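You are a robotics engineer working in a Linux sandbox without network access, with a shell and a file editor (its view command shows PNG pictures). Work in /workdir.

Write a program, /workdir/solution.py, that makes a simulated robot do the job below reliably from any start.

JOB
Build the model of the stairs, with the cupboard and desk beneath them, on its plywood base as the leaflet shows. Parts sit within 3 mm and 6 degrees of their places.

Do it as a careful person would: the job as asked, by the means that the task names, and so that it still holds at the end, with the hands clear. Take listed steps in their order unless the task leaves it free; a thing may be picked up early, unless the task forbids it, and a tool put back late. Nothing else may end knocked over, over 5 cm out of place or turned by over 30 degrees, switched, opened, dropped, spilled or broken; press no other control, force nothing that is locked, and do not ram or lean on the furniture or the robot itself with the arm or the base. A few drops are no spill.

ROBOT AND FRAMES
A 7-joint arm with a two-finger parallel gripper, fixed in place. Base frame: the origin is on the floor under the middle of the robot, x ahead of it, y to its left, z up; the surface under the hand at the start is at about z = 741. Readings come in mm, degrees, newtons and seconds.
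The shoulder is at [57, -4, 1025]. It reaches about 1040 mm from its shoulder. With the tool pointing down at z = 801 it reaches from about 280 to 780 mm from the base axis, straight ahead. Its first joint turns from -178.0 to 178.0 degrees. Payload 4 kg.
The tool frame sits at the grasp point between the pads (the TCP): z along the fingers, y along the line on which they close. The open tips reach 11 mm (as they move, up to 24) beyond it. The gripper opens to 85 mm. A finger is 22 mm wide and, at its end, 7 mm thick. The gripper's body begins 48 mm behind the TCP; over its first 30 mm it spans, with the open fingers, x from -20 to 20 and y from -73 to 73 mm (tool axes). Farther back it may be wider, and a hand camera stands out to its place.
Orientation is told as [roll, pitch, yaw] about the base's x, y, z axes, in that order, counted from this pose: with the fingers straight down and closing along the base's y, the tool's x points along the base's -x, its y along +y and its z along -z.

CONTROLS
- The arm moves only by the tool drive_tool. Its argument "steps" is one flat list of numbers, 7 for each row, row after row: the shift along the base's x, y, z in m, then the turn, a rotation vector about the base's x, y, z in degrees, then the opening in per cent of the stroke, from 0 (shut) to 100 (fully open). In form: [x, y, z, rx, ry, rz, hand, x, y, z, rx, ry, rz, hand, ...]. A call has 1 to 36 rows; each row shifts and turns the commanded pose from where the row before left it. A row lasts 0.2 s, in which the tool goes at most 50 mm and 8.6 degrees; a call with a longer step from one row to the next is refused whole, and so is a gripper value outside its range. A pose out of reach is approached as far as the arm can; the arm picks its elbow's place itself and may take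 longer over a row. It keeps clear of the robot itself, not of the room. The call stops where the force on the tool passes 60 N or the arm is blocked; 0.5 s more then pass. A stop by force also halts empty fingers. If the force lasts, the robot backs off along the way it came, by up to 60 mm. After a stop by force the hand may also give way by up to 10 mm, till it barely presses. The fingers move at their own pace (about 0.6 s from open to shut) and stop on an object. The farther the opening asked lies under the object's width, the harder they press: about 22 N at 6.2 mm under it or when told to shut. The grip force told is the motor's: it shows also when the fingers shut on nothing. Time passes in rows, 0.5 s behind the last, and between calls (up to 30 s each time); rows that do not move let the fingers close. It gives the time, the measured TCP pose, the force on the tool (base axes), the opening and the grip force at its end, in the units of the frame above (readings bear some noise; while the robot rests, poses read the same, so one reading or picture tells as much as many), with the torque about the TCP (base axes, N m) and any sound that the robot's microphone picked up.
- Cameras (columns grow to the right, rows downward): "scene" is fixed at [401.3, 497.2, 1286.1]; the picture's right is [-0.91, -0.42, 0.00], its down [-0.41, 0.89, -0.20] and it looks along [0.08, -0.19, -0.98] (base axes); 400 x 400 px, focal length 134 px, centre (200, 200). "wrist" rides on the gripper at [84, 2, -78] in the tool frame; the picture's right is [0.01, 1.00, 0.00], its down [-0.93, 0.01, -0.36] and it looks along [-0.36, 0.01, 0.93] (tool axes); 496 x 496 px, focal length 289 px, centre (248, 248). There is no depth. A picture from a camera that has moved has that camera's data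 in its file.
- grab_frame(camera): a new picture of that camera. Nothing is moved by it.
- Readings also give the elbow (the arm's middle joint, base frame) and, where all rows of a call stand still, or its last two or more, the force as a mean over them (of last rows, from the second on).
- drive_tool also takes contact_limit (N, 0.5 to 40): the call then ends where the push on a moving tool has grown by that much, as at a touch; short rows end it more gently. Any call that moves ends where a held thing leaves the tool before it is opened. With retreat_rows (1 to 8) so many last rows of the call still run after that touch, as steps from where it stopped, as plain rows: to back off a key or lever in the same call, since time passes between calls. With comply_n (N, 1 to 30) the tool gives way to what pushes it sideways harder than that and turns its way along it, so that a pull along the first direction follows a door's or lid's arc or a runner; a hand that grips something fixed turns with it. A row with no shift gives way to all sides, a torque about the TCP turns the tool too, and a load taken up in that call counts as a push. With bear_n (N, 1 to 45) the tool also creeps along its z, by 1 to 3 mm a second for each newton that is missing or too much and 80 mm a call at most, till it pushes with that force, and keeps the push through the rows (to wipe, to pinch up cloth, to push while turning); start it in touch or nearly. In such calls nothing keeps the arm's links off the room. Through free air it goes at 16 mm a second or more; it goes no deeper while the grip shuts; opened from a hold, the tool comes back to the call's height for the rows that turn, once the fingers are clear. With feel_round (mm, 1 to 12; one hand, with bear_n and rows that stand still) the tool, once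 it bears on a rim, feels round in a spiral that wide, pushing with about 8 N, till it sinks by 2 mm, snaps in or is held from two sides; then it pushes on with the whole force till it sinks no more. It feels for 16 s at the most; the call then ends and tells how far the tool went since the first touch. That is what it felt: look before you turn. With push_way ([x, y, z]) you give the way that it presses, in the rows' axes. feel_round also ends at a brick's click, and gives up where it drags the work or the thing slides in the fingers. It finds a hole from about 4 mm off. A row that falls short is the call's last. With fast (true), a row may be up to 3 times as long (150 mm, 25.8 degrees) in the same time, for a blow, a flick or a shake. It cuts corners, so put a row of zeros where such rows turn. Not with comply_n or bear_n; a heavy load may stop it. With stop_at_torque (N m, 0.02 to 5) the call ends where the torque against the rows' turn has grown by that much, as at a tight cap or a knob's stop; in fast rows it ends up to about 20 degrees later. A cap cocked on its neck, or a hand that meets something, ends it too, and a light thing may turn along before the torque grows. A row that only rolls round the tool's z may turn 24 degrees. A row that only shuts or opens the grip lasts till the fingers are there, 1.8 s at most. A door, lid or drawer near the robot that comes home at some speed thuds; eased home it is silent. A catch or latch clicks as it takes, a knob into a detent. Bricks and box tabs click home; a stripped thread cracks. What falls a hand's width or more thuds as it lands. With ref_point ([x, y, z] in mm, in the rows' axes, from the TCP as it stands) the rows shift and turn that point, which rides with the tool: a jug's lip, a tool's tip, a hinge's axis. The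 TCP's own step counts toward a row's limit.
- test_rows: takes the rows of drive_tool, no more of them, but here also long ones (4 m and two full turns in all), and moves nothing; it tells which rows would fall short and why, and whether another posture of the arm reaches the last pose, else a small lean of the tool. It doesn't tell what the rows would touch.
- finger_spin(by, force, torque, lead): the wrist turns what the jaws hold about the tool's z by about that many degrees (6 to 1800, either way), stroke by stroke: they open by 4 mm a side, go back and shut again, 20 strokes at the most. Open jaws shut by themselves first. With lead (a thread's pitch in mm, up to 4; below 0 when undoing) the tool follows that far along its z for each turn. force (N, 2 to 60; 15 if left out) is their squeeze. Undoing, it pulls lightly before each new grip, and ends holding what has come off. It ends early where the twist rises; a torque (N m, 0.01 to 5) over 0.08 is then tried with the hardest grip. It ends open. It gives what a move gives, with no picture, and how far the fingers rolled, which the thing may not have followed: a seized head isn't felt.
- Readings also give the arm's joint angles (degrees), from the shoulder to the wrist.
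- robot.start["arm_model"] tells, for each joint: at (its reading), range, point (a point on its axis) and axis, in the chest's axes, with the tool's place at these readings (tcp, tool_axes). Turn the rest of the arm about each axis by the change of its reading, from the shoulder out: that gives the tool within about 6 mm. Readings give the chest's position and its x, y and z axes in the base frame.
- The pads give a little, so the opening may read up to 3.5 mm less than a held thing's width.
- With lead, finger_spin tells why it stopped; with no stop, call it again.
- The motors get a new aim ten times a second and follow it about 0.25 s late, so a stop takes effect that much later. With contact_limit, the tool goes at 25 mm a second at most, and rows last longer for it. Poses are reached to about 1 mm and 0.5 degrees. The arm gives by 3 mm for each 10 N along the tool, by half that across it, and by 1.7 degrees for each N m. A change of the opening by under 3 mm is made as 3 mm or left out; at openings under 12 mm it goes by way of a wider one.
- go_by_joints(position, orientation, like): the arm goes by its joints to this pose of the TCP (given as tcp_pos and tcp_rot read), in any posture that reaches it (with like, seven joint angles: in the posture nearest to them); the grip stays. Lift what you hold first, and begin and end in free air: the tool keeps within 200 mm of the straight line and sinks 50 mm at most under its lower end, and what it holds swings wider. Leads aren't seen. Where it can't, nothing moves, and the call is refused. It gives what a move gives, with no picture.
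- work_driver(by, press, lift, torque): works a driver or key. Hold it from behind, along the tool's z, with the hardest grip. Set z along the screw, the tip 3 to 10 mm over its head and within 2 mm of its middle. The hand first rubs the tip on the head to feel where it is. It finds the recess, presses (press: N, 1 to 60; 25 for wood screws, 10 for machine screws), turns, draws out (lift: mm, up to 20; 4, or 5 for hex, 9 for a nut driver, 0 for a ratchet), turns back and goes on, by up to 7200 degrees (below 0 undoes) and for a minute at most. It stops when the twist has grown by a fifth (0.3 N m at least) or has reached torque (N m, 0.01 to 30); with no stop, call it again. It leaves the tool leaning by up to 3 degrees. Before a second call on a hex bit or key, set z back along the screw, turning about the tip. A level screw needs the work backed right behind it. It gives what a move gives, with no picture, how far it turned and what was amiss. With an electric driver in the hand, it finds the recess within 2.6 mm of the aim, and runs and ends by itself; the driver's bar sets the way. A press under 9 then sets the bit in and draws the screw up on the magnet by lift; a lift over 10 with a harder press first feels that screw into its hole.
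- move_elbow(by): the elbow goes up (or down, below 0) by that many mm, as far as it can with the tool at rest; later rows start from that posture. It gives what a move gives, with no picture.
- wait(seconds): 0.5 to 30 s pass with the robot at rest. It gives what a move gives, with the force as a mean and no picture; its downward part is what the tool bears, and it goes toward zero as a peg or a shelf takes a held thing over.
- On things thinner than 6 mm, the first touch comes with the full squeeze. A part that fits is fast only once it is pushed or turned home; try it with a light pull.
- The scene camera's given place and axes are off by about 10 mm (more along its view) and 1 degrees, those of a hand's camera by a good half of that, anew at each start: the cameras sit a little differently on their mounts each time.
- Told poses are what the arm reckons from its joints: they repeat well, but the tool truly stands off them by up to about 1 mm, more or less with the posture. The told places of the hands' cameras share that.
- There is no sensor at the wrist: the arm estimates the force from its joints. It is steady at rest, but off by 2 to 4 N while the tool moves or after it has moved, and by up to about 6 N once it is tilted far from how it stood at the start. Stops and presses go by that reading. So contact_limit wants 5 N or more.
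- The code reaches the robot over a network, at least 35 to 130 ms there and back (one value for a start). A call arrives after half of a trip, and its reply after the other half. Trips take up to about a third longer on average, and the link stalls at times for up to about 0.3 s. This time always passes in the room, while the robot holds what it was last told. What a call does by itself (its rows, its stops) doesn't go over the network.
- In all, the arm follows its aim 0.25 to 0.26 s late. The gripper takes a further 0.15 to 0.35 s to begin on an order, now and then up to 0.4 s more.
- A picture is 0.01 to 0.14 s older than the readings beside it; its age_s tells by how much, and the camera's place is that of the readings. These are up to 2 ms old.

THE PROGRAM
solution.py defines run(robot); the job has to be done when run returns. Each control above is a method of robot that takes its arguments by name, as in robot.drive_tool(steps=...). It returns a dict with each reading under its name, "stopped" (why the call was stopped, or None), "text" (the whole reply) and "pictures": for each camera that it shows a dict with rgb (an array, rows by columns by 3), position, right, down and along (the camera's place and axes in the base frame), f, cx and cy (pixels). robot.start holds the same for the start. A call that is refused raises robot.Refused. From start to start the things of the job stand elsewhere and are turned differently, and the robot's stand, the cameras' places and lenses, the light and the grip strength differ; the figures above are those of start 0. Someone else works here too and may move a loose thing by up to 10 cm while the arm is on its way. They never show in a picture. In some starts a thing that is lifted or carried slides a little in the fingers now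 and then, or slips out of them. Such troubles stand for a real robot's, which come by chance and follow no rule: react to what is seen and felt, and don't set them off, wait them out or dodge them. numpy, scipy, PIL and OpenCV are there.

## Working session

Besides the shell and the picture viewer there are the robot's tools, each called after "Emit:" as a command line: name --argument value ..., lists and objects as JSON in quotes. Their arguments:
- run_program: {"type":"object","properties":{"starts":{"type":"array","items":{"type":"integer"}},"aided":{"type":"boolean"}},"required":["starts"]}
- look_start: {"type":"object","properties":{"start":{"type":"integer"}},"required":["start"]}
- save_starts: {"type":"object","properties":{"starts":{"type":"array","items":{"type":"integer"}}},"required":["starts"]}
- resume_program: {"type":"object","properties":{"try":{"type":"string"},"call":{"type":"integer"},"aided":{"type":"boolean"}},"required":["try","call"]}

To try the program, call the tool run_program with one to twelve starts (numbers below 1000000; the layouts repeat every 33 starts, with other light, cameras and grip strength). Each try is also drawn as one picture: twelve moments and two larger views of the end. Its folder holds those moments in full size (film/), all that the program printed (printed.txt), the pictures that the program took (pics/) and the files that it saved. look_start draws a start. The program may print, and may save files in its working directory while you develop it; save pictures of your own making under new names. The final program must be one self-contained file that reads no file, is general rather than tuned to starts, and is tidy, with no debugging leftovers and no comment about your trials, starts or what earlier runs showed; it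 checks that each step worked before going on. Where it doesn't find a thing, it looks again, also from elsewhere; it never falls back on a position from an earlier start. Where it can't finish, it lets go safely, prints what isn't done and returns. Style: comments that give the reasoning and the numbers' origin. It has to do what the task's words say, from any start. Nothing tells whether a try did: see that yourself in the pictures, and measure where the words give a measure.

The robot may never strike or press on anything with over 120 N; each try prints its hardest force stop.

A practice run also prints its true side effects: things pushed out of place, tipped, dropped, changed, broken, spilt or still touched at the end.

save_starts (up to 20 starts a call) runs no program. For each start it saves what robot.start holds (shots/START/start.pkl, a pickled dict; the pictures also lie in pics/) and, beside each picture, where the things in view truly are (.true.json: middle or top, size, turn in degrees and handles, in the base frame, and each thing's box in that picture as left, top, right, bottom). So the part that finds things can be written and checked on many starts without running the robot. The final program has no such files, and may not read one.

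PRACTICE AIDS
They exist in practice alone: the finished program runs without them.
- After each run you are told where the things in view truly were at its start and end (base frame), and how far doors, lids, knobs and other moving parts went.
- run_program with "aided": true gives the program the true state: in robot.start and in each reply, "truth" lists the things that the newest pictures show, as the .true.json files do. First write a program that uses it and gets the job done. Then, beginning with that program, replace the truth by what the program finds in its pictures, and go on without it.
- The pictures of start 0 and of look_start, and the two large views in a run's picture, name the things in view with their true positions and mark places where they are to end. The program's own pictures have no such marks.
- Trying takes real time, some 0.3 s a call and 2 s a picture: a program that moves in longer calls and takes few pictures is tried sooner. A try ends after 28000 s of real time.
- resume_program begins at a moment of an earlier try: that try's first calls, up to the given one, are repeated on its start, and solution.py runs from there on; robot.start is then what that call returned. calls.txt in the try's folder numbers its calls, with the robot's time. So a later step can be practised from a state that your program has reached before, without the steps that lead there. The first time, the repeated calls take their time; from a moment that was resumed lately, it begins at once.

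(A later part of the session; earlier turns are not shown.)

```bash
cd /workdir; cat src/00* src/05* src/10* src/20* src/25*
```

```text
NOTES = []
def note(*a):
    s = " ".join(f"{x:.2f}" if isinstance(x, (float, np.floating)) else str(x) for x in a)
    NOTES.append(s)
    if ECHO[0]: print(s)
ECHO = [False]
def ps(T): return "(" + " ".join(f"{x:.1f}" for x in T[:3,3]) + " | " + " ".join(f"{x:.1f}" for x in Rotation.from_matrix(T[:3,:3]).as_euler('xyz',degrees=True)) + ")"
MARKS = []
def mark(view, shape, T):
    MARKS.append((getattr(view, "id", -1), next(k for k, v in globals().items() if v is shape), T))
def against(view, part, T):
    c = apply(T, part.shape.centre)
    near = [t for t in getattr(view, "truth", None) or [] if t["name"].split()[-1] in part.kind.name or part.kind.name in t["name"]]
    if not near: return ""
    t = min(near, key=lambda t: norm(t["centre"] - c))
    return f"TRUE {np.round(t['centre'] - c, 1)} foot {t['foot_top_z'][0] - apply(T, part.shape.corners)[:, 2].min():.1f} tilt {t.get('tilt')}"
import collections
import contextlib
import functools
import itertools

import cv2
import numpy as np
from scipy.optimize import linprog
from scipy.spatial import ConvexHull
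from scipy.spatial.transform import Rotation

# ----------------------------------------------------------------------------
# Rigid geometry. A pose is a 4 x 4 matrix; lengths are in mm, angles in degrees.
# ----------------------------------------------------------------------------

EX, EY, EZ = np.eye(3)


def pose(position=(0, 0, 0), axes=np.eye(3)):
    T = np.eye(4)
    T[:3, :3], T[:3, 3] = axes, position
    return T


def shift(x=0.0, y=0.0, z=0.0):
    return pose((x, y, z))


def turn(vector, about=(0, 0, 0)):
    """The turn by a rotation vector about a point."""
    R = cv2.Rodrigues(np.radians(vector))[0]
    return pose(about - R @ about, R)


def inv(T):
    return pose(-T[:3, :3].T @ T[:3, 3], T[:3, :3].T)


def apply(T, points):
    return np.asarray(points) @ T[:3, :3].T + T[:3, 3]


def norm(v):
    return np.sqrt(np.square(v).sum(-1))


def unit(v):
    return v / np.maximum(norm(v), 1e-9)[..., None]


def wrap(angle):
    return (angle + 180) % 360 - 180


def bearing(v):
    return np.degrees(np.arctan2(v[1], v[0]))


def angle_between(a, b):
    return np.degrees(np.arccos(np.clip(unit(a) @ unit(b), -1, 1)))


def turn_between(A, B):
    """The rotation vector, in the outer frame, that takes A's axes to B's."""
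    return Rotation.from_matrix(B[:3, :3] @ A[:3, :3].T).as_rotvec(degrees=True)


def turn_onto(a, b):
    """The least rotation vector that takes the direction a to b."""
    return unit(np.cross(a, b)) * angle_between(a, b)


def along_line(a, b, spacing):
    """Evenly spread points between a and b, the ends left out."""
    n = max(1, int(round(norm(b - a) / spacing)))
    return a + np.outer((np.arange(n) + 0.5) / n, b - a)


class Solid:
    """A convex body, kept as its corners, face planes and edges."""

    def __init__(self, corners):
        self.corners = np.array(corners, float)
        hull = ConvexHull(self.corners)
        planes, face = np.unique(hull.equations.round(5) + 0.0, axis=0, return_inverse=True)
        self.normals, self.offsets = planes[:, :3], planes[:, 3]
        self.triangles = list(zip(self.corners[hull.simplices], hull.equations[:, :3]))
        self.edges = []
        for i, neighbours in enumerate(hull.neighbors):
            for k, j in enumerate(neighbours):
                if face[i] < face[j]:
                    a, b = self.corners[np.delete(hull.simplices[i], k)]
                    self.edges.append((a, b, self.normals[face[i]], self.normals[face[j]]))

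    def distance(self, points):
        """Signed distance; it errs on the small side beyond edges and corners."""
        return (self.normals @ points.T + self.offsets[:, None]).max(0)

    def hides(self, points, eye):
        """Which of the lines from the points to the eye pass through the body."""
        start = self.normals @ points.T + self.offsets[:, None]
        rate = (self.normals @ eye + self.offsets)[:, None] - start
        cross = -start / np.where(abs(rate) < 1e-9, -1e-9, rate)
        enter = np.where(rate < 1e-9, cross, 0).max(0)
        leave = np.where(rate >= 1e-9, cross, 1).min(0)
        return np.maximum(enter, 0) < np.minimum(leave, 1)

    def skin(self, spacing):
        """Points spread over the faces, with their normals."""
        points, normals = [], []
        for (a, b, c), normal in self.triangles:
            n = int(round(norm(np.cross(b - a, c - a)) / 2 / spacing ** 2))
            uv = (0.3 + np.outer(np.arange(n), (0.7549, 0.5698))) % 1   # an even (R2) sequence
            uv = np.where(uv.sum(1, keepdims=True) > 1, 1 - uv, uv)
            points.append(a + uv @ [b - a, c - a])
            normals.append(np.tile(normal, (n, 1)))
        return np.vstack(points), np.vstack(normals)

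    def cloud(self, spacing):
        """Points on the corners, edges and faces, for clearance tests."""
        lines = [along_line(a, b, spacing) for a, b, _, _ in self.edges if norm(b - a) > spacing]
        return np.vstack([self.corners, self.skin(spacing)[0]] + lines)


def box(xs, ys, zs):
    """A box; a single number stands for a size centred on zero."""
    return Solid(list(itertools.product(*[(-s / 2, s / 2) if np.isscalar(s) else s for s in (xs, ys, zs)])))


def circle(x, y, z, radius, n=12):
    a = np.arange(n) * 2 * np.pi / n
    return np.c_[x + radius * np.cos(a), y + radius * np.sin(a), np.full(n, z)]


def rectangle(x, y, z, length, width):
    return np.array([(x + i * length / 2, y + j * width / 2, z) for i, j in ((-1, -1), (1, -1), (1, 1), (-1, 1))])


def rod(x, y, zs, radius):
    return Solid(np.vstack([circle(x, y, z, radius, 8) for z in zs]))


class Shape:
    """What a thing looks like and the room that it takes.

    solids  convex pieces whose outer edges show in pictures
    marks   (closed outline, face normal): rims of holes and slots
    turned  (x, y, [(z, radius), ...]): round pieces, which show their silhouette
    """

    def __init__(self, colour, solids=(), marks=(), turned=(), spacing=3.0):
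        self.colour, self.turned, self.spacing = colour, turned, spacing
        rods = [rod(x, y, (z0, z1), (r0 + r1) / 2) for x, y, profile in turned
                for (z0, r0), (z1, r1) in zip(profile, profile[1:]) if z1 - z0 > 1]
        self.opaque, self.solids = list(solids) or rods, list(solids) + rods
        self.flat_sided = bool(solids)
        self.cloud = np.vstack([s.cloud(max(8, spacing)) for s in self.solids])
        self.corners = self.cloud[ConvexHull(self.cloud).vertices]
        self.low, self.high = self.corners.min(0), self.corners.max(0)
        self.centre, self.radius = (self.low + self.high) / 2, norm(self.high - self.low) / 2

        # One row per edge point: place, tangent and the normals of the two faces that meet there.
        rows = [np.zeros((0, 4, 3))]
        for solid in solids:
            for a, b, n1, n2 in solid.edges:
                p = along_line(a, b, spacing)
                # Where another piece covers one of the faces, there is no edge to see.
                for n, m in ((n1, n2), (n2, n1)):
                    p = p[self.distance(p + 0.1 * n - 0.3 * unit(m - (m @ n) * n)) > 0]
                rows.append(np.stack(np.broadcast_arrays(p, unit(b - a), n1, n2), 1))
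        for outline, n in marks:
            for a, b in zip(outline, np.roll(outline, -1, 0)):
                rows.append(np.stack(np.broadcast_arrays(along_line(a, b, spacing), unit(b - a), n, n), 1))
        out = circle(0, 0, 0, 1, 24)
        for x, y, profile in turned:
            slopes = unit(np.diff(profile, axis=0))
            for (z, r), (dz0, dr0), (dz1, dr1) in zip(profile[1:], slopes, slopes[1:]):
                if dr0 * dz1 > dr1 * dz0:       # a rim, not a groove
                    rim = (x, y, z) + r * out, np.cross(EZ, out), dz0 * out - dr0 * EZ, dz1 * out - dr1 * EZ
                    rows.append(np.stack(rim, 1)[::1 if r > 4 else 2])
        self.edges = np.vstack(rows)

        points, normals = map(np.vstack, zip(*[s.skin(2 * spacing if solids else spacing) for s in self.opaque]))
        outside = self.distance(points + 0.1 * normals) > 0
        self.skin, self.skin_normals = points[outside], normals[outside]

    def distance(self, points):
        return np.min([s.distance(points) for s in self.solids], 0)

    def laid(self, R):
        """The pose, turned as R, with the middle over the origin and the lowest point at z = 0."""
        return pose(-apply(R, self.centre) * (1, 1, 0) - apply(R, self.corners)[:, 2].min() * EZ) @ R

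    def hides(self, points, eye):
        return np.any([s.hides(points, eye) for s in self.opaque], 0)

    def outline(self, eye):
        """The edge points that an eye in the shape's frame can see, and their tangents."""
        p, t, n1, n2 = self.edges.transpose(1, 0, 2)
        look = unit(eye - p)
        away, facing = np.sort([(look * n1).sum(1), (look * n2).sum(1)], 0)
        blunt = abs((n1 * n2).sum(1) - 0.8) < 0.199       # such an edge shows only as a silhouette
        seen = (facing > 0.05) & ~(blunt & (away > 0.05))
        points, tangents = [p[seen]], [t[seen]]
        for x, y, profile in self.turned:
            foot = np.array([x, y, 0.0])
            e = eye - foot
            towards = unit(e * (1, 1, 0))
            for (z0, r0), (z1, r1) in zip(profile, profile[1:]):
                # The eye's rays graze a cone where its normal is square to them.
                cosine = (r0 + (r1 - r0) / max(z1 - z0, 1e-6) * (e[2] - z0)) / max(norm(e[:2]), 1e-6)
                if z1 > z0 and abs(cosine) < 0.9:
                    for side in (-1, 1):
                        out = cosine * towards + side * np.sqrt(1 - cosine ** 2) * np.cross(EZ, towards)
                        a, b = foot + r0 * out + z0 * EZ, foot + r1 * out + z1 * EZ
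                        points.append(along_line(a, b, 2.0))
                        tangents.append(np.tile(unit(b - a), (len(points[-1]), 1)))
        points, tangents = np.vstack(points), np.vstack(tangents)
        look = unit(eye - points)
        if self.flat_sided:
            hidden = self.hides(points + 0.5 * look, eye)
        else:
            ray = points[:, None] + look[:, None] * np.arange(1.0, 100, 1.5)[:, None]
            z, r = np.transpose(self.turned[0][2])
            hidden = (norm(ray[..., :2]) < np.interp(ray[..., 2], z, r, 0, 0) - 0.1).any(1)
        return points[~hidden], tangents[~hidden]


# ----------------------------------------------------------------------------
# The kit. Sizes are measured from the parts. The model frame has its origin in
# the middle of the base's top, x up the stairs, y to the wall string and z up.
# A part's own frame has the axes that it will have in the finished model.
# ----------------------------------------------------------------------------

BASE_THICK, SLOT_DEPTH, TREAD_THICK, TENON = 18.0, 8.0, 6.0, 17.0
RUN, RISE, FIRST_RISE = 40.0, 26.0, 28.0
STRING_Y, CUPBOARD_X, LEG_X = 40.0, -14.0, 88.5
STEP_X = -102.0 + RUN * np.arange(6)          # pins and holes of the strings
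STEP_Z = FIRST_RISE + RISE * np.arange(6)     # over a string's foot
PITCH = np.degrees(np.arctan2(RISE, RUN))
RAIL_AXES = turn(-PITCH * EY)                 # x along the handrail


def pin(x, y, z, height, radius):
    return x, y, [(z, radius), (z + height - 2, radius), (z + height, radius / 2)]


def holes(places, z_top, z_bottom, radius):
    return [(circle(x, y, z, radius), n) for x, y in places
            for z, n in ((z_top, EZ), (z_bottom, -EZ)) if z is not None]


def plate(outline, thickness=12.0):
    """An upright board with a convex outline in x and z."""
    return Solid([(x, y, z) for x, z in outline for y in (-thickness / 2, thickness / 2)])


def open_string_boards():
    def soffit(x):
        return 8 + (x + 80) * RISE / RUN
    boards = [box((-120, -80), 12, (0, FIRST_RISE)), box((106, 120), 12, (0, STEP_Z[5]))]
    for k in range(1, 6):
        a, b = -120 + RUN * k, min(-80 + RUN * k, 106)
        boards.append(plate([(a, soffit(a)), (b, soffit(b)), (b, STEP_Z[k]), (a, STEP_Z[k])]))
    return boards


def rail_pieces():
    """A 12 x 10 bar with rounded corners, and a block at each end."""
    section = [(i * y, j * z / np.cos(np.radians(PITCH))) for y, z in ((5.95, 3.7), (4.65, 5))
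               for i in (-1, 1) for j in (-1, 1)]
    bar = Solid([(x, y, z + x * RISE / RUN) for x in (-92.15, 92.15) for y, z in section])
    return [bar] + [box((92.15 * s, 107.85 * s), 15.7, (58.15 * s, 71.85 * s)) for s in (-1, 1)]


BASE = Shape("wood", [box(296, 128, (-BASE_THICK, 0))],
             [(rectangle(x, y, 0, length + 0.6, width + 0.6), EZ) for x, y, length, width in
              ((0, STRING_Y, 240, 12), (-100, -STRING_Y, 40, 12), (113, -STRING_Y, 14, 12), (LEG_X, 0, 12, 50))],
             [pin(CUPBOARD_X + x, 6, 0, 9.5, 2.5) for x in (-11, 11)], spacing=4.0)
CUPBOARD = Shape("wood", [box(44, 50, (0, 56)), box((22, 38), 50, (30, 40))],
                 [(rectangle(0, 0, 56, 40.9, 46.9), EZ)], [pin(32, 0, 40, 6, 2)])
LEG = Shape("wood", [box(12, 50, (0, 48))], turned=[pin(0, 0, 48, 6, 2)], spacing=2.5)
WELL = Shape("wood", [box(89.5, 50, (0, 4))] + [box(89.5, (21.6 * s, 25 * s), (4, 14)) for s in (-1, 1)]
             + [box((41.35 * s, 44.75 * s), 43.2, (4, 14)) for s in (-1, 1)],
             holes(((-35.25, 0), (35.25, 0)), 4, 0, 2.4))
LID = Shape("wood", [box(89.4, (-27.8, 25), (0, 2.5)), box(82, 42, (-3, 0)),      # top, plug and splayed lip
                     Solid([(x, y, z) for x in (-44.7, 44.7)
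                            for y, z in ((-27.8, 2.5), (-25.7, 0), (-28.1, -13.4), (-30.6, -13))])])
WALL_STRING = Shape("blue", [box((x - 18, x + 22), 12, (0, z)) for x, z in zip(STEP_X, STEP_Z)],
                    turned=[pin(x, 0, z, 6, 2.5) for x, z in zip(STEP_X, STEP_Z)], spacing=4.0)
OPEN_STRING = Shape("white", open_string_boards(),
                    [(circle(x, 0, z, 2.8), EZ) for x, z in zip(STEP_X, STEP_Z)], spacing=4.0)
TREAD = Shape("wood", [box(43, 100, (0, TREAD_THICK))], holes(((0, -STRING_Y), (0, STRING_Y)), TREAD_THICK, 0, 2.9))
TENON_PROFILE = [(0, 0), (0, 1.3), (2, 2.5), (TENON, 2.5)]
BALUSTER = Shape("white", turned=[(0, 0, TENON_PROFILE + [
    (TENON, 5), (31, 5), (34.5, 3.8), (40.3, 5), (90, 4.2), (95, 2.6), (95, 0)])])
NEWEL = Shape("brown", turned=[(0, 0, TENON_PROFILE + [
    (TENON, 6.9), (38, 6.9), (42, 4.4), (49, 6.3), (73, 4.7), (77, 6.9), (97, 6.9),
    (97, 2.5), (105, 2.5), (107, 1.3), (107, 0)])])
RAIL = Shape("brown", rail_pieces(), holes([(-100, 0)], -58, -72, 2.9) + holes([(100, 0)], 72, 58, 2.9))
LEAFLET = Shape("white", [Solid([(x, y, z) for x in (-210, 210)
                                 for y, z in ((0, 5.4), (150, 265.2), (151, 264.6), (1, 4.8))])], spacing=10.0)


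def fitting(x, y, length, width, height):
    return box((x - length / 2, x + length / 2), (y - width / 2, y + width / 2), (-BASE_THICK, height - BASE_THICK))


# The racks are fixed to the bench like the base, so they are given in the model frame.
MAT_X, MAT_Y = (-550, 530), (-250, 430)
POST_RACK = Shape("white", [fitting(303.5, -180, 242, 32, 22)])
RACKS = [POST_RACK] + [Shape("white", bars, spacing=10.0) for bars in (
    [fitting(x, -6, 10, 208, 10) for x in (210, 260, 342, 392)] + [fitting(301, 93, 192, 10, 5)],
    [fitting(-243, y, 87, 18, 18) for y in (-120, 93.5)] + [fitting(-242, -13, 15, 196, 6)],
    [fitting(x, -165, 12, 50, 12) for x in (-70, 70)] + [fitting(0, -144, 128, 10, 5)],
    [fitting(x, -177.5, 10, 30, 15) for x in (-375, -325)] + [fitting(-350, -167, 40, 10, 5)])]
# The wall, and room for whatever stands on the bench beyond the mat's ends.
SURROUNDINGS = [Shape("white", [solid], spacing=100.0) for solid in (
    fitting(0, MAT_Y[1] + 100, 1600, 200, 900),
    fitting(MAT_X[0] - 170, 90, 300, 680, 80), fitting(MAT_X[1] + 170, 90, 300, 680, 80))]


FINGER_WIDTH = 22.0


def tip_reach(opening):
    """How far the fingertips stand beyond the TCP: they swing on 57.5 mm links."""
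    return np.sqrt(57.5 ** 2 - (opening / 2 - 5.7) ** 2) - 32.6


def finger_solids(opening):
    """Pad, backing and links of both fingers, in the tool frame."""
    y, tip = opening / 2, tip_reach(opening)
    knuckle = 64 + 0.11 * opening
    outlines = [(FINGER_WIDTH, [(y, tip), (y + 7.5, tip), (y + 7.5, tip - 38), (y, tip - 38)]),
                (FINGER_WIDTH, [(y + 7, tip - 12), (y + 14, tip - 38), (y + 7, tip - 38)]),
                (39, [(y + 2, tip - 39), (y + 14, tip - 38), (y + 31, tip - 45), (knuckle, tip - 80),
                      (knuckle, tip - 96), (40, -95), (10, -95), (y + 1, tip - 48)])]
    return [Solid([(x, side * v, z) for v, z in outline for x in (-width / 2, width / 2)])
            for width, outline in outlines for side in (-1, 1)]


# Palm, wrist, the two camera housings and the cable box, in the tool frame.
HAND_BODY = np.vstack([solid.cloud(15) for solid in (
    box(60, 80, (-80, -62)), rod(0, 0, (-140, -78), 44), rod(0, 0, (-350, -140), 50),
    box((40, 108), 44, (-125, -68)), box((40, 100), 100, (-180, -120)), box((-74, -40), 46, (-155, -95)))])


@functools.lru_cache(maxsize=None)
def finger_cloud(opening):
    return np.vstack([solid.cloud(6 if k < 4 else 12) for k, solid in enumerate(finger_solids(opening))])


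# ----------------------------------------------------------------------------
# How each kind of part lies, is held and goes in.
# ----------------------------------------------------------------------------

# pose is the tool's, in the part's frame. A rough grip only serves to set a fallen part on another face.
Grip = collections.namedtuple("Grip", "cost pose width rough")
# Near the bench the hand can lean 55 degrees with its camera up and 38 with it down: a quarter turn in all.
WIDE_LEANS = (0, 20, 36, 45, 54)


def grips(point, across, width, depths, cost=0.0, approach=-EZ, leans=(0, 15, 30, 45), cants=(0,), rough=False):
    """Ways to pinch a part at a point. Both tips pass the point by one of the depths, the first being the best.

    The hand may lean either way along the pads, or be canted a little across them.
    """
    axes, found = pose(point, np.column_stack([np.cross(across, approach), across, approach])), []
    leans, cants = (np.union1d(angles, np.negative(angles)) for angles in (leans, cants))
    for (k, depth), lean, cant, half in itertools.product(enumerate(depths), leans, cants, (0, 180)):
        depth += abs(np.sin(np.radians([cant, lean]))) @ (width / 2, -FINGER_WIDTH / 2)
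        tool = axes @ shift(z=depth) @ turn(cant * EX) @ turn(lean * EY) @ turn(half * EZ) @ shift(z=-tip_reach(width))
        found.append(Grip(cost + abs(lean) / 20 + abs(cant) / 6 + 0.6 * k, tool, width, rough))
    return found


def rough_grips(point, across, width, depth, *approaches):
    return [grip for way in approaches for grip in grips(point, across, width, [depth], 1, way, WIDE_LEANS, rough=True)]


class Kind:
    """
    rests   how it usually lies on the bench, up to a turn about the vertical
    faces   how it can lie on a flat top after a fall; the first is the proper way
    drops   (turn, height) from which it may be let go, to fall onto the first face
    entry   how far over its place it first meets its pins or slots
    push    the force (N) that it bears there without turning in the weakest grip
    camera  the sides (model bearings) from which the hand's camera sees it go in well
    twins   the turns that leave it the same
    decoy   a turn that leaves it looking nearly the same from afar
    """

    def __init__(self, name, shape, rests, faces, holds, entry, push, camera, twins=(), drops=(), decoy=None):
        self.name, self.shape, self.entry, self.push, self.camera = name, shape, entry, push, camera
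        self.rests, self.faces, self.twins = rests, [shape.laid(turn(face)) for face in faces], [np.eye(4), *twins]
        self.decoy, self.layings = decoy, [(face, face) for face in self.faces]
        self.layings[1:1] = [(shift(z=height) @ shape.laid(turn(tilt)), self.faces[0]) for tilt, height in drops]
        self.grips = [grip for grip in sorted(holds, key=lambda grip: grip.cost)
                      if shape.distance(apply(grip.pose, finger_cloud(grip.width + 10))).min() > 0.5]

    def nearest_twin(self, T, other):
        """Of the poses that look the same as T, the one that is turned least from another."""
        return min((T @ twin for twin in self.twins), key=lambda U: norm(turn_between(other, U)))

    def up(self, T):
        """At pose T, the upward normal of the face that the part most nearly lies on."""
        return max((T[:3, :3] @ twin[:3, :3] @ face[2, :3] for twin in self.twins for face in self.faces),
                   key=lambda normal: normal[2])


HALF_TURN, ANY_TURN = [turn(180 * EZ)], [turn(a * EZ) for a in range(15, 360, 15)]
UPRIGHT = np.zeros(3)
LID_LIES = -12.0 * EX              # on a flat top the lid lies on its lip and its plug

CUPBOARDS = Kind(
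    "cupboard", CUPBOARD, [shift()], [UPRIGHT, 90 * EX, -90 * EX, -90 * EY, 62 * EY, 180 * EX],
    grips((0, 0, 56), EY, 50, [24]) + grips((0, 0, 56), EX, 44, [8.5], 3)
    + rough_grips((0, 0, 28), EY, 50, 12, EX, -EX, EZ) + rough_grips((8, 0, 35), EX, 60, 12, EY, -EY),
    entry=9.5, push=10, camera=(0, 180))
LEGS = Kind(
    "desk leg", LEG, [shift()], [UPRIGHT, 90 * EY, 90 * EX],
    grips((0, 0, 48), EX, 12, [23]) + grips((0, 0, 48), EY, 50, [23], 2)
    + rough_grips((0, 0, 26), EY, 50, 6, EX) + rough_grips((0, 0, 26), EX, 12, 8, EY),
    entry=SLOT_DEPTH, push=10, camera=(90, 180), twins=HALF_TURN)
WELLS = Kind(
    "desk well", WELL, [shift()], [UPRIGHT, 180 * EX, -90 * EY, 90 * EX],
    grips((0, 0, 14), EY, 50, [13, 10, 7]) + grips((43, 0, 14), EX, 3.4, [8, 5], 4)
    + rough_grips((15, 0, 7), EY, 50, 6.5, EZ, -EZ) + rough_grips((38, 19, 7), EZ, 14, 17, -EY),
    entry=6, push=6, camera=(0, 180), twins=HALF_TURN)
LIDS = Kind(
    "desk lid", LID, [shift(z=6) @ turn(LID_LIES)] + [shift(z=16) @ turn(tilt * EX) for tilt in (-5, 0, 5)],
    [LID_LIES, 180 * EX, 90 * EY, -90 * EY],
    [grip for x in (0, -25, 25) for grip in grips((x, -2.5, -6.7), turn(LID_LIES)[1, :3], 57.5, [4, 1.8, 0.6],
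                                                  abs(x) / 15, -turn(LID_LIES)[2, :3], cants=(0, 6))]
    + rough_grips((0, -2.8, 0), EY, 55.6, 3, EZ),
    entry=13.5, push=6, camera=(0, 180), drops=[(LID_LIES, 7)], decoy=turn(180 * EZ, -1.4 * EY))
WALL_STRINGS, OPEN_STRINGS = (Kind(       # over the centre of mass; a fallen one by its top step
    name, shape, [shift(z=2)], [UPRIGHT, 90 * EX, -90 * EX],
    grips(point, EY, 12, [12]) + rough_grips((100, 0, 145), EX, 40, 6, EY, -EY),
    entry=SLOT_DEPTH, push=6, camera=(180,))
    for name, shape, point in (("wall string", WALL_STRING, (32, 0, 95)), ("open string", OPEN_STRING, (24, 0, 93))))
TREADS = Kind(       # on the ladder, on the mat, or with one edge fallen off the ladder's end
    "tread", TREAD, [shift(z=10) @ turn(90 * EZ), shift(), shift(z=7) @ turn(11 * EY), shift(z=8.5) @ turn(23 * EY)],
    [UPRIGHT, 90 * EY],
    [grip for y in (0, -17, 17, -36, 36) for grip in grips((0, y, 0), EX, 43, [5, 0.4, -1.2], abs(y) / 25, cants=(0, 6))]
    + rough_grips((-21.5, 0, 3), EZ, 6, 14, EX),
    entry=6, push=6, camera=(90,), twins=HALF_TURN, drops=[(UPRIGHT, 7), (45 * EY, 0)])
BALUSTERS, NEWELS = (Kind(
    name, shape, [shift(z=5)], [90 * EY],
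    grips((0, 0, z), EY, width, [12]) + grips((0, 0, z), EY, width, [9, width / 2], 1, EX, WIDE_LEANS),
    entry=TENON, push=8, camera=(90, 180), twins=ANY_TURN)
    for name, shape, z, width in (("baluster", BALUSTER, 80, 9), ("newel post", NEWEL, 87, 14)))
RAILS = Kind(
    "handrail", RAIL, [shift(z=18) @ turn(roll * EX) @ inv(RAIL_AXES) for roll in (-90, 90)],
    [PITCH * EY, 90 * EX, -90 * EX],
    [grip for s in (0, 26, 36) for grip in grips(s * RAIL_AXES[:3, 0], EY, 12, [11, 8, 5], s / 40, leans=(0, 15, 30))]
    + [grip for s in (0, -30, 30) for side in (-EY, EY)
       for grip in grips(s * RAIL_AXES[:3, 0], RAIL_AXES[:3, 2], 10, [7], abs(s) / 40, side, (0, 15, 30), rough=True)],
    entry=10, push=6, camera=(180,), twins=[turn(180 * EY)], decoy=turn(180 * RAIL_AXES[:3, 0]))


class Part:
    """One part of the kit: its place in the model frame, the parts it rests on, and its pose once found."""

    def __init__(self, kind, place, *mates):
        self.kind, self.shape, self.place, self.mates = kind, kind.shape, shift(*place), mates
        self.release = np.eye(4)      # where the fingers let go of it, seen from its place
        self.pose, self.fitted = None, False


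def leaflet_steps():
    """The parts in the leaflet's order."""
    step_z = STEP_Z - SLOT_DEPTH
    post_z = step_z + TREAD_THICK - TENON
    cupboard, leg = Part(CUPBOARDS, (CUPBOARD_X, 0, 0)), Part(LEGS, (LEG_X, 0, -SLOT_DEPTH))
    well = Part(WELLS, (LEG_X - 35.25, 0, 40), cupboard, leg)
    lid = Part(LIDS, (LEG_X - 35.25, 0, 54), well)
    strings = [Part(WALL_STRINGS, (0, STRING_Y, -SLOT_DEPTH)), Part(OPEN_STRINGS, (0, -STRING_Y, -SLOT_DEPTH))]
    treads = [Part(TREADS, (x, 0, z), *strings) for x, z in zip(STEP_X, step_z)]
    # Behind the second tread the cupboard leaves 4.5 mm for a 7.5 mm finger. That tread is set on its
    # pin with its back edge raised over the cupboard's top, and sinks the last 8 mm by itself.
    treads[1].release = shift(z=5.3) @ turn(-10.5 * EY)
    balusters, newels = ([Part(kind, (STEP_X[k], -STRING_Y, post_z[k]), treads[k]) for k in steps]
                         for kind, steps in ((BALUSTERS, (1, 2, 3, 4)), (NEWELS, (0, 5))))
    rail = Part(RAILS, (STEP_X.mean(), -STRING_Y, post_z.mean() + 97 + 7), *newels)
    return [cupboard, leg, well, lid, *strings, *treads, *balusters, *newels, rail]

cat: 'src/00*': No such file or directory
```

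```bash
cd /workdir; cat src/30* src/40* src/50*
```

```text
# ----------------------------------------------------------------------------
# Measuring: a shape's edges are laid on the edges in the pictures.
# ----------------------------------------------------------------------------

def sample(image, uv, mode=cv2.INTER_LINEAR):
    uv = uv.astype(np.float32)
    return cv2.remap(image, uv[..., 0], uv[..., 1], mode)


def ramp(x, zero, one):
    return np.clip((x - zero) / (one - zero), 0, 1)


def in_sight(points, eye, blockers):
    """Which points no (shape, pose) blocker hides from the eye."""
    seen, middle = np.ones(len(points), bool), points.mean(0)
    spread, sight = norm(points - middle).max(), middle - eye
    for shape, T in blockers:
        centre = apply(T, shape.centre) - eye
        if norm(centre - np.clip(centre @ sight / (sight @ sight), 0, 1) * sight) < shape.radius + spread:
            seen &= ~shape.hides(apply(inv(T), points + 1.5 * unit(eye - points)), apply(inv(T), eye))
    return seen


COLOURS = ("wood", "brown", "white", "blue")


class View:
    """One picture. `mount` corrects the camera's told pose and is shared by the hand's views."""

    def __init__(self, picture, mount=np.eye(4), tool=None, opening=None):
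        self.rgb, self.f = np.ascontiguousarray(picture["rgb"], np.uint8), float(picture["f"])
        self.middle = np.array([picture["cx"], picture["cy"]]) - 0.5    # pixel centres are whole numbers
        u, _, vt = np.linalg.svd(np.column_stack([picture[k] for k in ("right", "down", "along")]))
        self.told, self.mount = pose(picture["position"], u @ vt), mount
        self.tool, self.opening = tool, opening

    @property
    def camera(self):
        return self.told @ self.mount

    @property
    def eye(self):
        return self.camera[:3, 3]

    def pixels(self, local):
        return self.middle + self.f * local[..., :2] / np.maximum(local[..., 2:], 1.0)

    def project(self, points):
        return self.pixels(apply(inv(self.camera), points))

    def gradient(self):
        smooth = cv2.GaussianBlur(self.rgb.astype(np.float32), (0, 0), 0.6)
        return [cv2.Scharr(smooth, cv2.CV_32F, dx, 1 - dx, scale=1 / 32) for dx in (1, 0)]

    def free(self):
        """1 where the picture shows the room, 0 on the fingers and at the border."""
        mask = np.zeros(self.rgb.shape[:2], np.uint8)
        mask[4:-4, 4:-4] = 1
        if self.tool is not None:
            for solid in finger_solids(self.opening):
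                hull = cv2.convexHull(self.project(apply(self.tool, solid.corners)).round().astype(np.int32))
                cv2.fillConvexPoly(mask, hull, 0)
        return cv2.erode(mask, np.ones((5, 5), np.uint8))

    def colours(self):
        """How well each pixel fits each of the kit's COLOURS, 0 to 255.

        Light and cast vary, so colours are taken as log ratios against the green mat's in the same picture.
        """
        r, g, b = np.log(cv2.GaussianBlur(self.rgb.astype(np.float32), (0, 0), 0.8) + 4).transpose(2, 0, 1)
        tone = np.stack([r - g, b - g, g], -1)
        pixels = cv2.blur(tone, (5, 5))[::3, ::3][(self.free[::3, ::3] > 0) & (g[::3, ::3] > np.log(35))]
        green = pixels[:, 0] + 0.3 * pixels[:, 1]
        mat = np.median(pixels[green <= np.percentile(green, 8)], 0)
        for _ in range(3):
            off = norm(pixels[:, :2] - mat[:2])
            mat = np.median(pixels[off <= max(0.05, off.min())], 0)
        red, blue, light = (tone - mat).transpose(2, 0, 1)
        warm = red - 0.25 * blue
        wood = ramp(warm, 0.15, 0.3) * ramp(light, -1.2, -0.7)
        brown = ramp(red, 0.2, 0.38) * ramp(light, 0.55, 0.25)
        white = ramp(light, 0.05, 0.4) * ramp(warm, 0.42, 0.28) * ramp(red, 0.02, 0.08)
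        slate = np.maximum(ramp(blue, 0.04, 0.12) * ramp(light, 0.8, 0.5), wood)     # its cut edges are bare wood
        return (255 * np.stack([wood, brown, white, slate], -1)).astype(np.uint8)

    def blot_out(self, shape, T):
        local = apply(inv(self.camera) @ T, shape.cloud)
        uv = self.pixels(local[local[:, 2] > 20])
        if len(uv):
            cv2.fillConvexPoly(self.free, cv2.convexHull(uv.round().astype(np.int32)), 0)

    def blot_edges(self, things):
        """Leave out the edges that belong to (shape, pose) things, so that no other shape is laid on them."""
        lines = []
        for shape, T in things:
            points, tangents = self.outline(shape, T, things)
            lines += list(self.project(apply(T, points[:, None] + tangents[:, None] * shape.spacing * [[-0.6], [0.6]])))
        cv2.polylines(self.free, [line.round().astype(np.int32) for line in lines], False, 0, 2)

    def shows(self, points, blockers=()):
        """Which points lie in the picture, hidden neither by the fingers nor by (shape, pose) blockers."""
        if not len(points):
            return np.zeros(0, bool)
        inside = sample(self.free, self.project(points)[None], cv2.INTER_NEAREST)[0] > 0
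        return inside & in_sight(points, self.eye, blockers)

    def outline(self, shape, T, blockers):
        points, tangents = shape.outline(apply(inv(T), self.eye))
        seen = self.shows(apply(T, points), blockers)
        return points[seen], tangents[seen]

    def edges_near(self, local, tangents, reach):
        """For edge points in the camera's frame: the picture's best edge within `reach` pixels across each.

        Gives the normals in the picture, the offsets along them, how clear each edge is (0 to 1)
        and the share of its length that foreshortening leaves.
        """
        uv = self.pixels(local)
        along = self.pixels(local + tangents) - uv
        length = np.minimum(norm(along) * local[:, 2] / self.f, 1)
        normal = unit(along)[:, ::-1] * (1, -1)
        offsets = np.arange(-reach - 0.5, reach + 0.6, 0.5)
        gx, gy = (sample(g, uv[:, None] + offsets[:, None] * normal[:, None], cv2.INTER_CUBIC) for g in self.gradient)
        nx, ny = normal.T[:, :, None, None]
        across, aslant = norm(gx * nx + gy * ny), norm(gy * nx - gx * ny)
        # Grain gives slopes of about 3 grey levels a pixel; a clear edge is steeper and runs the right way.
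        clear = across ** 2 / (across ** 2 + 4 * aslant ** 2 + 6.0 ** 2)
        before, peak, after = across[:, :-2], across[:, 1:-1], across[:, 2:]
        clear = clear[:, 1:-1] * ((peak >= before) & (peak > after))
        best = np.arange(len(uv)), (clear * peak ** 0.3 * np.exp(-(offsets[1:-1] / reach) ** 2)).argmax(1)
        vertex = 0.25 * (after - before)[best] / np.maximum((2 * peak - before - after)[best], 1e-6)
        return normal, offsets[1:-1][best[1]] + np.clip(vertex, -0.25, 0.25), clear[best], length


class Group:
    """Several (shape, pose) members that are fitted as one."""

    def __init__(self, members):
        self.members = members

    def outline(self, eye):
        seen = [(T, *shape.outline(apply(inv(T), eye))) for shape, T in self.members]
        return np.vstack([apply(T, p) for T, p, _ in seen]), np.vstack([t @ T[:3, :3].T for T, _, t in seen])


def twist(x):
    return shift(*x[:3]) @ turn(x[3:6])


def twist_rows(points, pull):
    """How much a twist (mm, degrees) moves points along the given directions."""
    return np.hstack([pull, np.radians(np.cross(points, pull))])


Fit = collections.namedtuple("Fit", "pose support count spread mount")


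def fit(shape, start, views, freedom, frame=None, blockers=(), reaches=(6, 4, 2.5, 1.5, 1.5), mount_freedom=1e-4):
    """Move a shape from `start` till its edges lie on the pictures' (robust Gauss-Newton).

    freedom holds the standard deviations of the shifts along, and turns about, the axes of `frame`.
    The arm's told pose is off by some tenths of a millimetre, differently in each posture, so every
    view but the last may shift by that much: the result holds for the newest view's posture.
    support is the share of the outline that was found again, count the number of points behind it.
    """
    frame = pose(apply(start, shape.centre)) if frame is None else frame
    sigma = np.r_[freedom, np.broadcast_to(mount_freedom, 6), np.full(3 * len(views) - 3, 0.3), [1e-4] * 3]
    x, prior = np.zeros(len(sigma)), np.diag(sigma ** -2.0)
    outlines = None
    for round_, reach in enumerate(reaches):
        T = frame @ twist(x[:6]) @ inv(frame) @ start
        if round_ in (0, 2):
            outlines = [view.outline(shape, T, blockers) for view in views]
        rows = []
        for k, (view, (points, tangents)) in enumerate(zip(views, outlines)):
            if len(points):
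                own = slice(12 + 3 * k, 15 + 3 * k)
                camera = view.camera @ twist(x[6:12]) @ shift(*x[own])
                M, F = inv(camera) @ T, inv(frame) @ camera
                local = apply(M, points)
                normal, offset, clear, length = view.edges_near(local, tangents @ M[:3, :3].T, reach)
                depth = np.maximum(local[:, 2:], 1.0)
                pull = np.c_[normal, -(normal * local[:, :2]).sum(1, keepdims=True) / depth] * view.f / depth
                J = np.zeros((len(local), len(x)))
                J[:, :6] = twist_rows(apply(F, local) - x[:3], pull @ F[:3, :3].T)
                J[:, 6:12], J[:, own] = -twist_rows(local, pull), -pull
                rows.append((J, offset, clear, length))
        if not rows:
            return Fit(start, 0.0, 0, np.asarray(freedom, float), np.eye(4))
        J, offset, clear, length = (np.concatenate(column) for column in zip(*rows))
        step = np.zeros(len(x))
        for scale in (reach, reach / 2, reach / 3):
            # Neighbouring points share their errors, so each counts as good to one pixel only.
            weight = clear * length / (1 + ((offset - J @ step) / scale) ** 2)
            H = J.T @ (J * weight[:, None]) + prior
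            step = np.linalg.solve(H, J.T @ (weight * offset) - prior @ x)
        x += step
    found = clear * np.exp(-0.5 * ((offset - J @ step) / 0.8) ** 2)
    return Fit(frame @ twist(x[:6]) @ inv(frame) @ start, found @ length / max(length.sum(), 1.0), length.sum(),
               np.sqrt(np.diag(np.linalg.inv(H))[:6]), twist(x[6:12]))


# ----------------------------------------------------------------------------
# Finding: the pictures are laid on level planes. A thing's edges and colours
# agree between the views on the planes at their own heights.
# ----------------------------------------------------------------------------

class Survey:
    """A patch of the table (ranges of x and y in `frame`) as several views show it."""

    CELL, LEVEL_STEP = 2.0, 3.0

    def __init__(self, views, frame, xs, ys):
        self.views, self.frame, self.levels = views, frame, {}
        self.x, self.y = np.meshgrid(np.arange(*xs, self.CELL), np.arange(*ys, self.CELL))

    def level(self, k):
        """Edge direction (as cosine and sine of twice its angle) and the COLOURS on plane number k."""
        if k not in self.levels:
            points = apply(self.frame, np.stack([self.x, self.y, np.full_like(self.x, k * self.LEVEL_STEP)], -1))
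            total, count = np.zeros((6,) + self.x.shape, np.float32), np.full(self.x.shape, 0.05, np.float32)
            for view in self.views:
                uv = view.project(points)
                weight = sample(view.free, uv, cv2.INTER_NEAREST) * unit(view.eye - points)[..., 2].clip(0) ** 4
                flat = cv2.GaussianBlur(sample(view.rgb, uv).astype(np.float32), (0, 0), 0.7)
                gx, gy = (cv2.Sobel(flat, cv2.CV_32F, dx, 1 - dx, scale=1 / 8) for dx in (1, 0))
                xx, yy, xy = ((a * b) @ np.ones(3, np.float32) for a, b in ((gx, gx), (gy, gy), (gx, gy)))
                total[:2] += weight * np.array([yy - xx, -2 * xy]) / (xx + yy + 12.0 ** 2)
                total[2:] += weight * sample(view.colours, uv).transpose(2, 0, 1) / 255
                count += weight
            self.levels[k] = total / count
        return self.levels[k]

    def add_shifted(self, score, layer, weight, point):
        dx, dy = np.round(point[:2] / self.CELL).astype(int)
        h, w = score.shape
        if abs(dx) < w and abs(dy) < h:
            score[max(-dy, 0):h - max(dy, 0), max(-dx, 0):w - max(dx, 0)] += \
                np.float32(weight) * layer[max(dy, 0):h + min(dy, 0), max(dx, 0):w + min(dx, 0)]

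    def candidates(self, shape, rest, span, keep):
        """The likeliest poses of a shape that lies as in `rest`, turned by up to `span` about the vertical."""
        points, tangents = shape.outline(apply(inv(rest), 1e4 * EZ))
        points, tangents = apply(rest, points), tangents @ rest[:3, :3].T
        level = np.round(points[:, 2] / self.LEVEL_STEP).astype(int)
        flat = abs(tangents[:, 2]) < 0.6
        levels = [k for k, _ in collections.Counter(level[flat]).most_common(6)]
        chosen = np.flatnonzero(flat & np.isin(level, levels))
        chosen = chosen[np.linspace(0, len(chosen) - 1, min(len(chosen), 48)).astype(int)]
        faces = apply(rest, shape.skin)[(shape.skin_normals @ rest[2, :3] > 0.4) | (not shape.flat_sided)]
        face_level = np.round(faces[:, 2] / self.LEVEL_STEP).astype(int)
        tinted = np.flatnonzero(np.isin(face_level, levels) | (not shape.flat_sided))
        tinted = tinted[np.linspace(0, len(tinted) - 1, min(len(tinted), 16)).astype(int)]

        best, best_yaw = np.full(self.x.shape, -9, np.float32), np.zeros(self.x.shape)
        step = np.clip(np.degrees(1.5 * self.CELL / norm(points[:, :2]).max()), 1.5, 6)
        for yaw in np.arange(-span / 2, span / 2 + 1e-6, step):
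            R, score = turn(yaw * EZ), np.zeros_like(best)
            for i in chosen:
                twice = 2 * np.radians(bearing(tangents[i]) + yaw)
                for layer, share in zip(self.level(level[i]), (np.cos(twice), np.sin(twice))):
                    self.add_shifted(score, layer, share / len(chosen), apply(R, points[i]))
            for i in tinted:
                layer = self.level(face_level[i])[2 + COLOURS.index(shape.colour)]
                self.add_shifted(score, layer, 0.5 / len(tinted), apply(R, faces[i]))
            best_yaw[score > best] = yaw
            best = np.maximum(best, score)
        peaks = np.flatnonzero(best == cv2.dilate(best, np.ones((9, 9), np.uint8)))
        return [self.frame @ shift(self.x.flat[i], self.y.flat[i]) @ turn(best_yaw.flat[i] * EZ) @ rest
                for i in peaks[np.argsort(-best.flat[peaks])[:keep]]]


def colour_match(shape, T, views, blockers=()):
    """The share of a shape's visible faces that shows its colour."""
    total, count = 0.0, 1.0
    for view in views:
        eye = apply(inv(T), view.eye)
        facing = (unit(eye - shape.skin) * shape.skin_normals).sum(1)
        points, facing = apply(T, shape.skin[facing > 0.2]), facing[facing > 0.2]
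        if len(points):
            weight = facing * view.shows(points, blockers)
            total += weight @ sample(view.colours, view.project(points)[None])[0, :, COLOURS.index(shape.colour)] / 255
            count += weight.sum()
    return total / count


# ----------------------------------------------------------------------------
# The arm. Its lengths and joint ranges are those of robot.start["arm_model"].
# ----------------------------------------------------------------------------

SHOULDER = np.array([60.0, 0.0, 1025.0])
UPPER_ARM, FOREARM, HAND = 421.0, 314.4, 309.5
LONGEST, SHORTEST = 716.0, 275.0       # shoulder to wrist, with the elbow well off both its stops
STROKE = 85.0
FINGERS_DOWN = turn(180 * EX)


def hand_axes(heading, lean=0.0):
    """Fingers down and the camera's side towards `heading`; then leant over to that side."""
    return turn(heading * EZ) @ turn(lean * EY) @ FINGERS_DOWN


def wrist_of(T):
    return apply(T, -HAND * EZ) - SHOULDER


def posture(T):
    """The joint angles, and the elbow's place, that give a pose with the elbow straight up."""
    wrist = wrist_of(T)
    d = np.clip(norm(wrist), UPPER_ARM - FOREARM + 1, UPPER_ARM + FOREARM - 1)
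    at_shoulder, at_wrist = (np.degrees(np.arccos((a * a + d * d - b * b) / (2 * a * d)))
                             for a, b in ((UPPER_ARM, FOREARM), (FOREARM, UPPER_ARM)))
    j1, j2, j4 = bearing(wrist), angle_between(wrist, EZ) - at_shoulder, at_shoulder + at_wrist
    upper = turn(j1 * EZ) @ turn(j2 * EY)
    M = inv(upper @ turn(j4 * EY)) @ T
    joints = [j1, j2, 0.0, j4, -bearing(M[:2, 2]), angle_between(M[:3, 2], EZ), bearing(M[2, :2])]
    return joints, SHOULDER + UPPER_ARM * upper[:3, 2]


def slack(T):
    """How far a pose lies inside the arm's reach, in mm or degrees; below 0 it is outside."""
    wrist = wrist_of(T)
    reach = min(LONGEST - norm(wrist), norm(wrist) - SHORTEST, norm(wrist[:2]) - 170)
    if reach < 0:
        return reach
    j5, j6, j7 = posture(T)[0][4:]
    return min(reach, 150 - abs(j5), 113 - j6, j6 - 15, 172 - abs(j7))


def within_reach(T):
    """The pose, drawn in or pushed out at its height till the wrist can be there."""
    wrist = wrist_of(T)
    near, far = (np.sqrt(max(d ** 2 - wrist[2] ** 2, 170 ** 2)) for d in (SHORTEST, LONGEST))
    return shift(*(unit(wrist[:2]) * np.clip(norm(wrist[:2]), near, far) - wrist[:2])) @ T


def blend(A, B, share):
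    return pose(A[:3, 3] + share * (B - A)[:3, 3], (turn(share * turn_between(A, B)) @ A)[:3, :3])


def straight(A, B, step):
    """Poses from A to B that are `step` mm apart; a degree counts as 5 mm."""
    n = int(max(norm((B - A)[:3, 3]), 5 * norm(turn_between(A, B))) / step) + 1
    return [blend(A, B, (k + 1) / n) for k in range(n)]


def swing(A, B, step):
    """Like straight, but round the shoulder, and never turning the hand through its last joint's stop."""
    def split(T):
        out = T[:3, 3] - SHOULDER
        radial = turn(-bearing(out) * EZ) @ T
        tilt = turn_onto(-EZ, radial[:3, 2])
        j7 = posture(T)[0][6]
        return np.r_[norm(out[:2]), out[2], bearing(out), j7 + wrap(bearing((turn(-tilt) @ radial)[:2, 0]) - j7), tilt]

    def join(q):
        return pose(SHOULDER) @ turn(q[2] * EZ) @ shift(q[0], 0, q[1]) @ turn(q[4:]) @ hand_axes(q[3])
    a, b = split(A), split(B)
    d = b - a
    length = max(norm([d[0], d[1], np.radians(d[2]) * max(a[0], b[0])]), 5 * (abs(d[2] + d[3]) + norm(d[4:])))
    n = int(length / step) + 1
    return [within_reach(join(a + d * (k + 1) / n)) for k in range(n)]


class Arm:
    """The robot's controls. Rows are steps from the commanded pose, which is tracked here as `aim`."""

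    def __init__(self, robot):
        self.robot, self.mount = robot, np.eye(4)
        self.note(robot.start)
        self.aim, self.grip = self.tool, min(self.opening, STROKE)
        self.camera = inv(self.tool) @ View(self.picture("wrist")).told

    def note(self, reply):
        turned = Rotation.from_euler("xyz", reply["tcp_rot"], degrees=True).as_matrix()
        self.tool = pose(reply["tcp_pos"], turned @ np.diag([-1.0, 1.0, -1.0]))
        self.opening, self.force = reply["opening"], np.array(reply["force"])
        self.joints, self.elbow, self.stopped = reply["joint angles"], np.array(reply["elbow"]), reply["stopped"]

    def picture(self, camera):
        return self.robot.grab_frame(camera=camera)["pictures"][camera]

    def view(self):
        view = View(self.picture("wrist"), self.mount, opening=self.opening)
        self.tool = view.tool = view.told @ inv(self.camera)    # the camera's axes are told with more digits
        return view

    def drive(self, path, **options):
        """Go through the poses, a row each where the limits allow. False if the arm was stopped on the way."""
        rows = []
        for goal in path:
            for T in straight(self.aim, goal, 42):
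                rows.append([*(T - self.aim)[:3, 3] / 1000, *turn_between(self.aim, T), 100 * self.grip / STROKE])
                self.aim = T
        for first in range(0, len(rows), 36):
            self.note(self.robot.drive_tool(steps=np.ravel(rows[first:first + 36]).tolist(), **options))
            if self.stopped:
                self.aim = self.tool
                return False
        return True

    def glide(self, path, **options):
        """Drive through free air and come to rest.

        There the tool lands within some tenths of a millimetre of its aim, which keeps the tracking true.
        """
        arrived = self.drive(path + path[-1:], **options)
        lost = norm((self.tool - self.aim)[:3, 3]) > 2.5 or norm(turn_between(self.aim, self.tool)) > 1.2
        self.aim = blend(self.aim, self.tool, 1.0 if lost else 0.3)
        return arrived and not lost

        self.grip = float(np.clip(opening, 0, STROKE))
        self.drive([self.aim] * 3)
```

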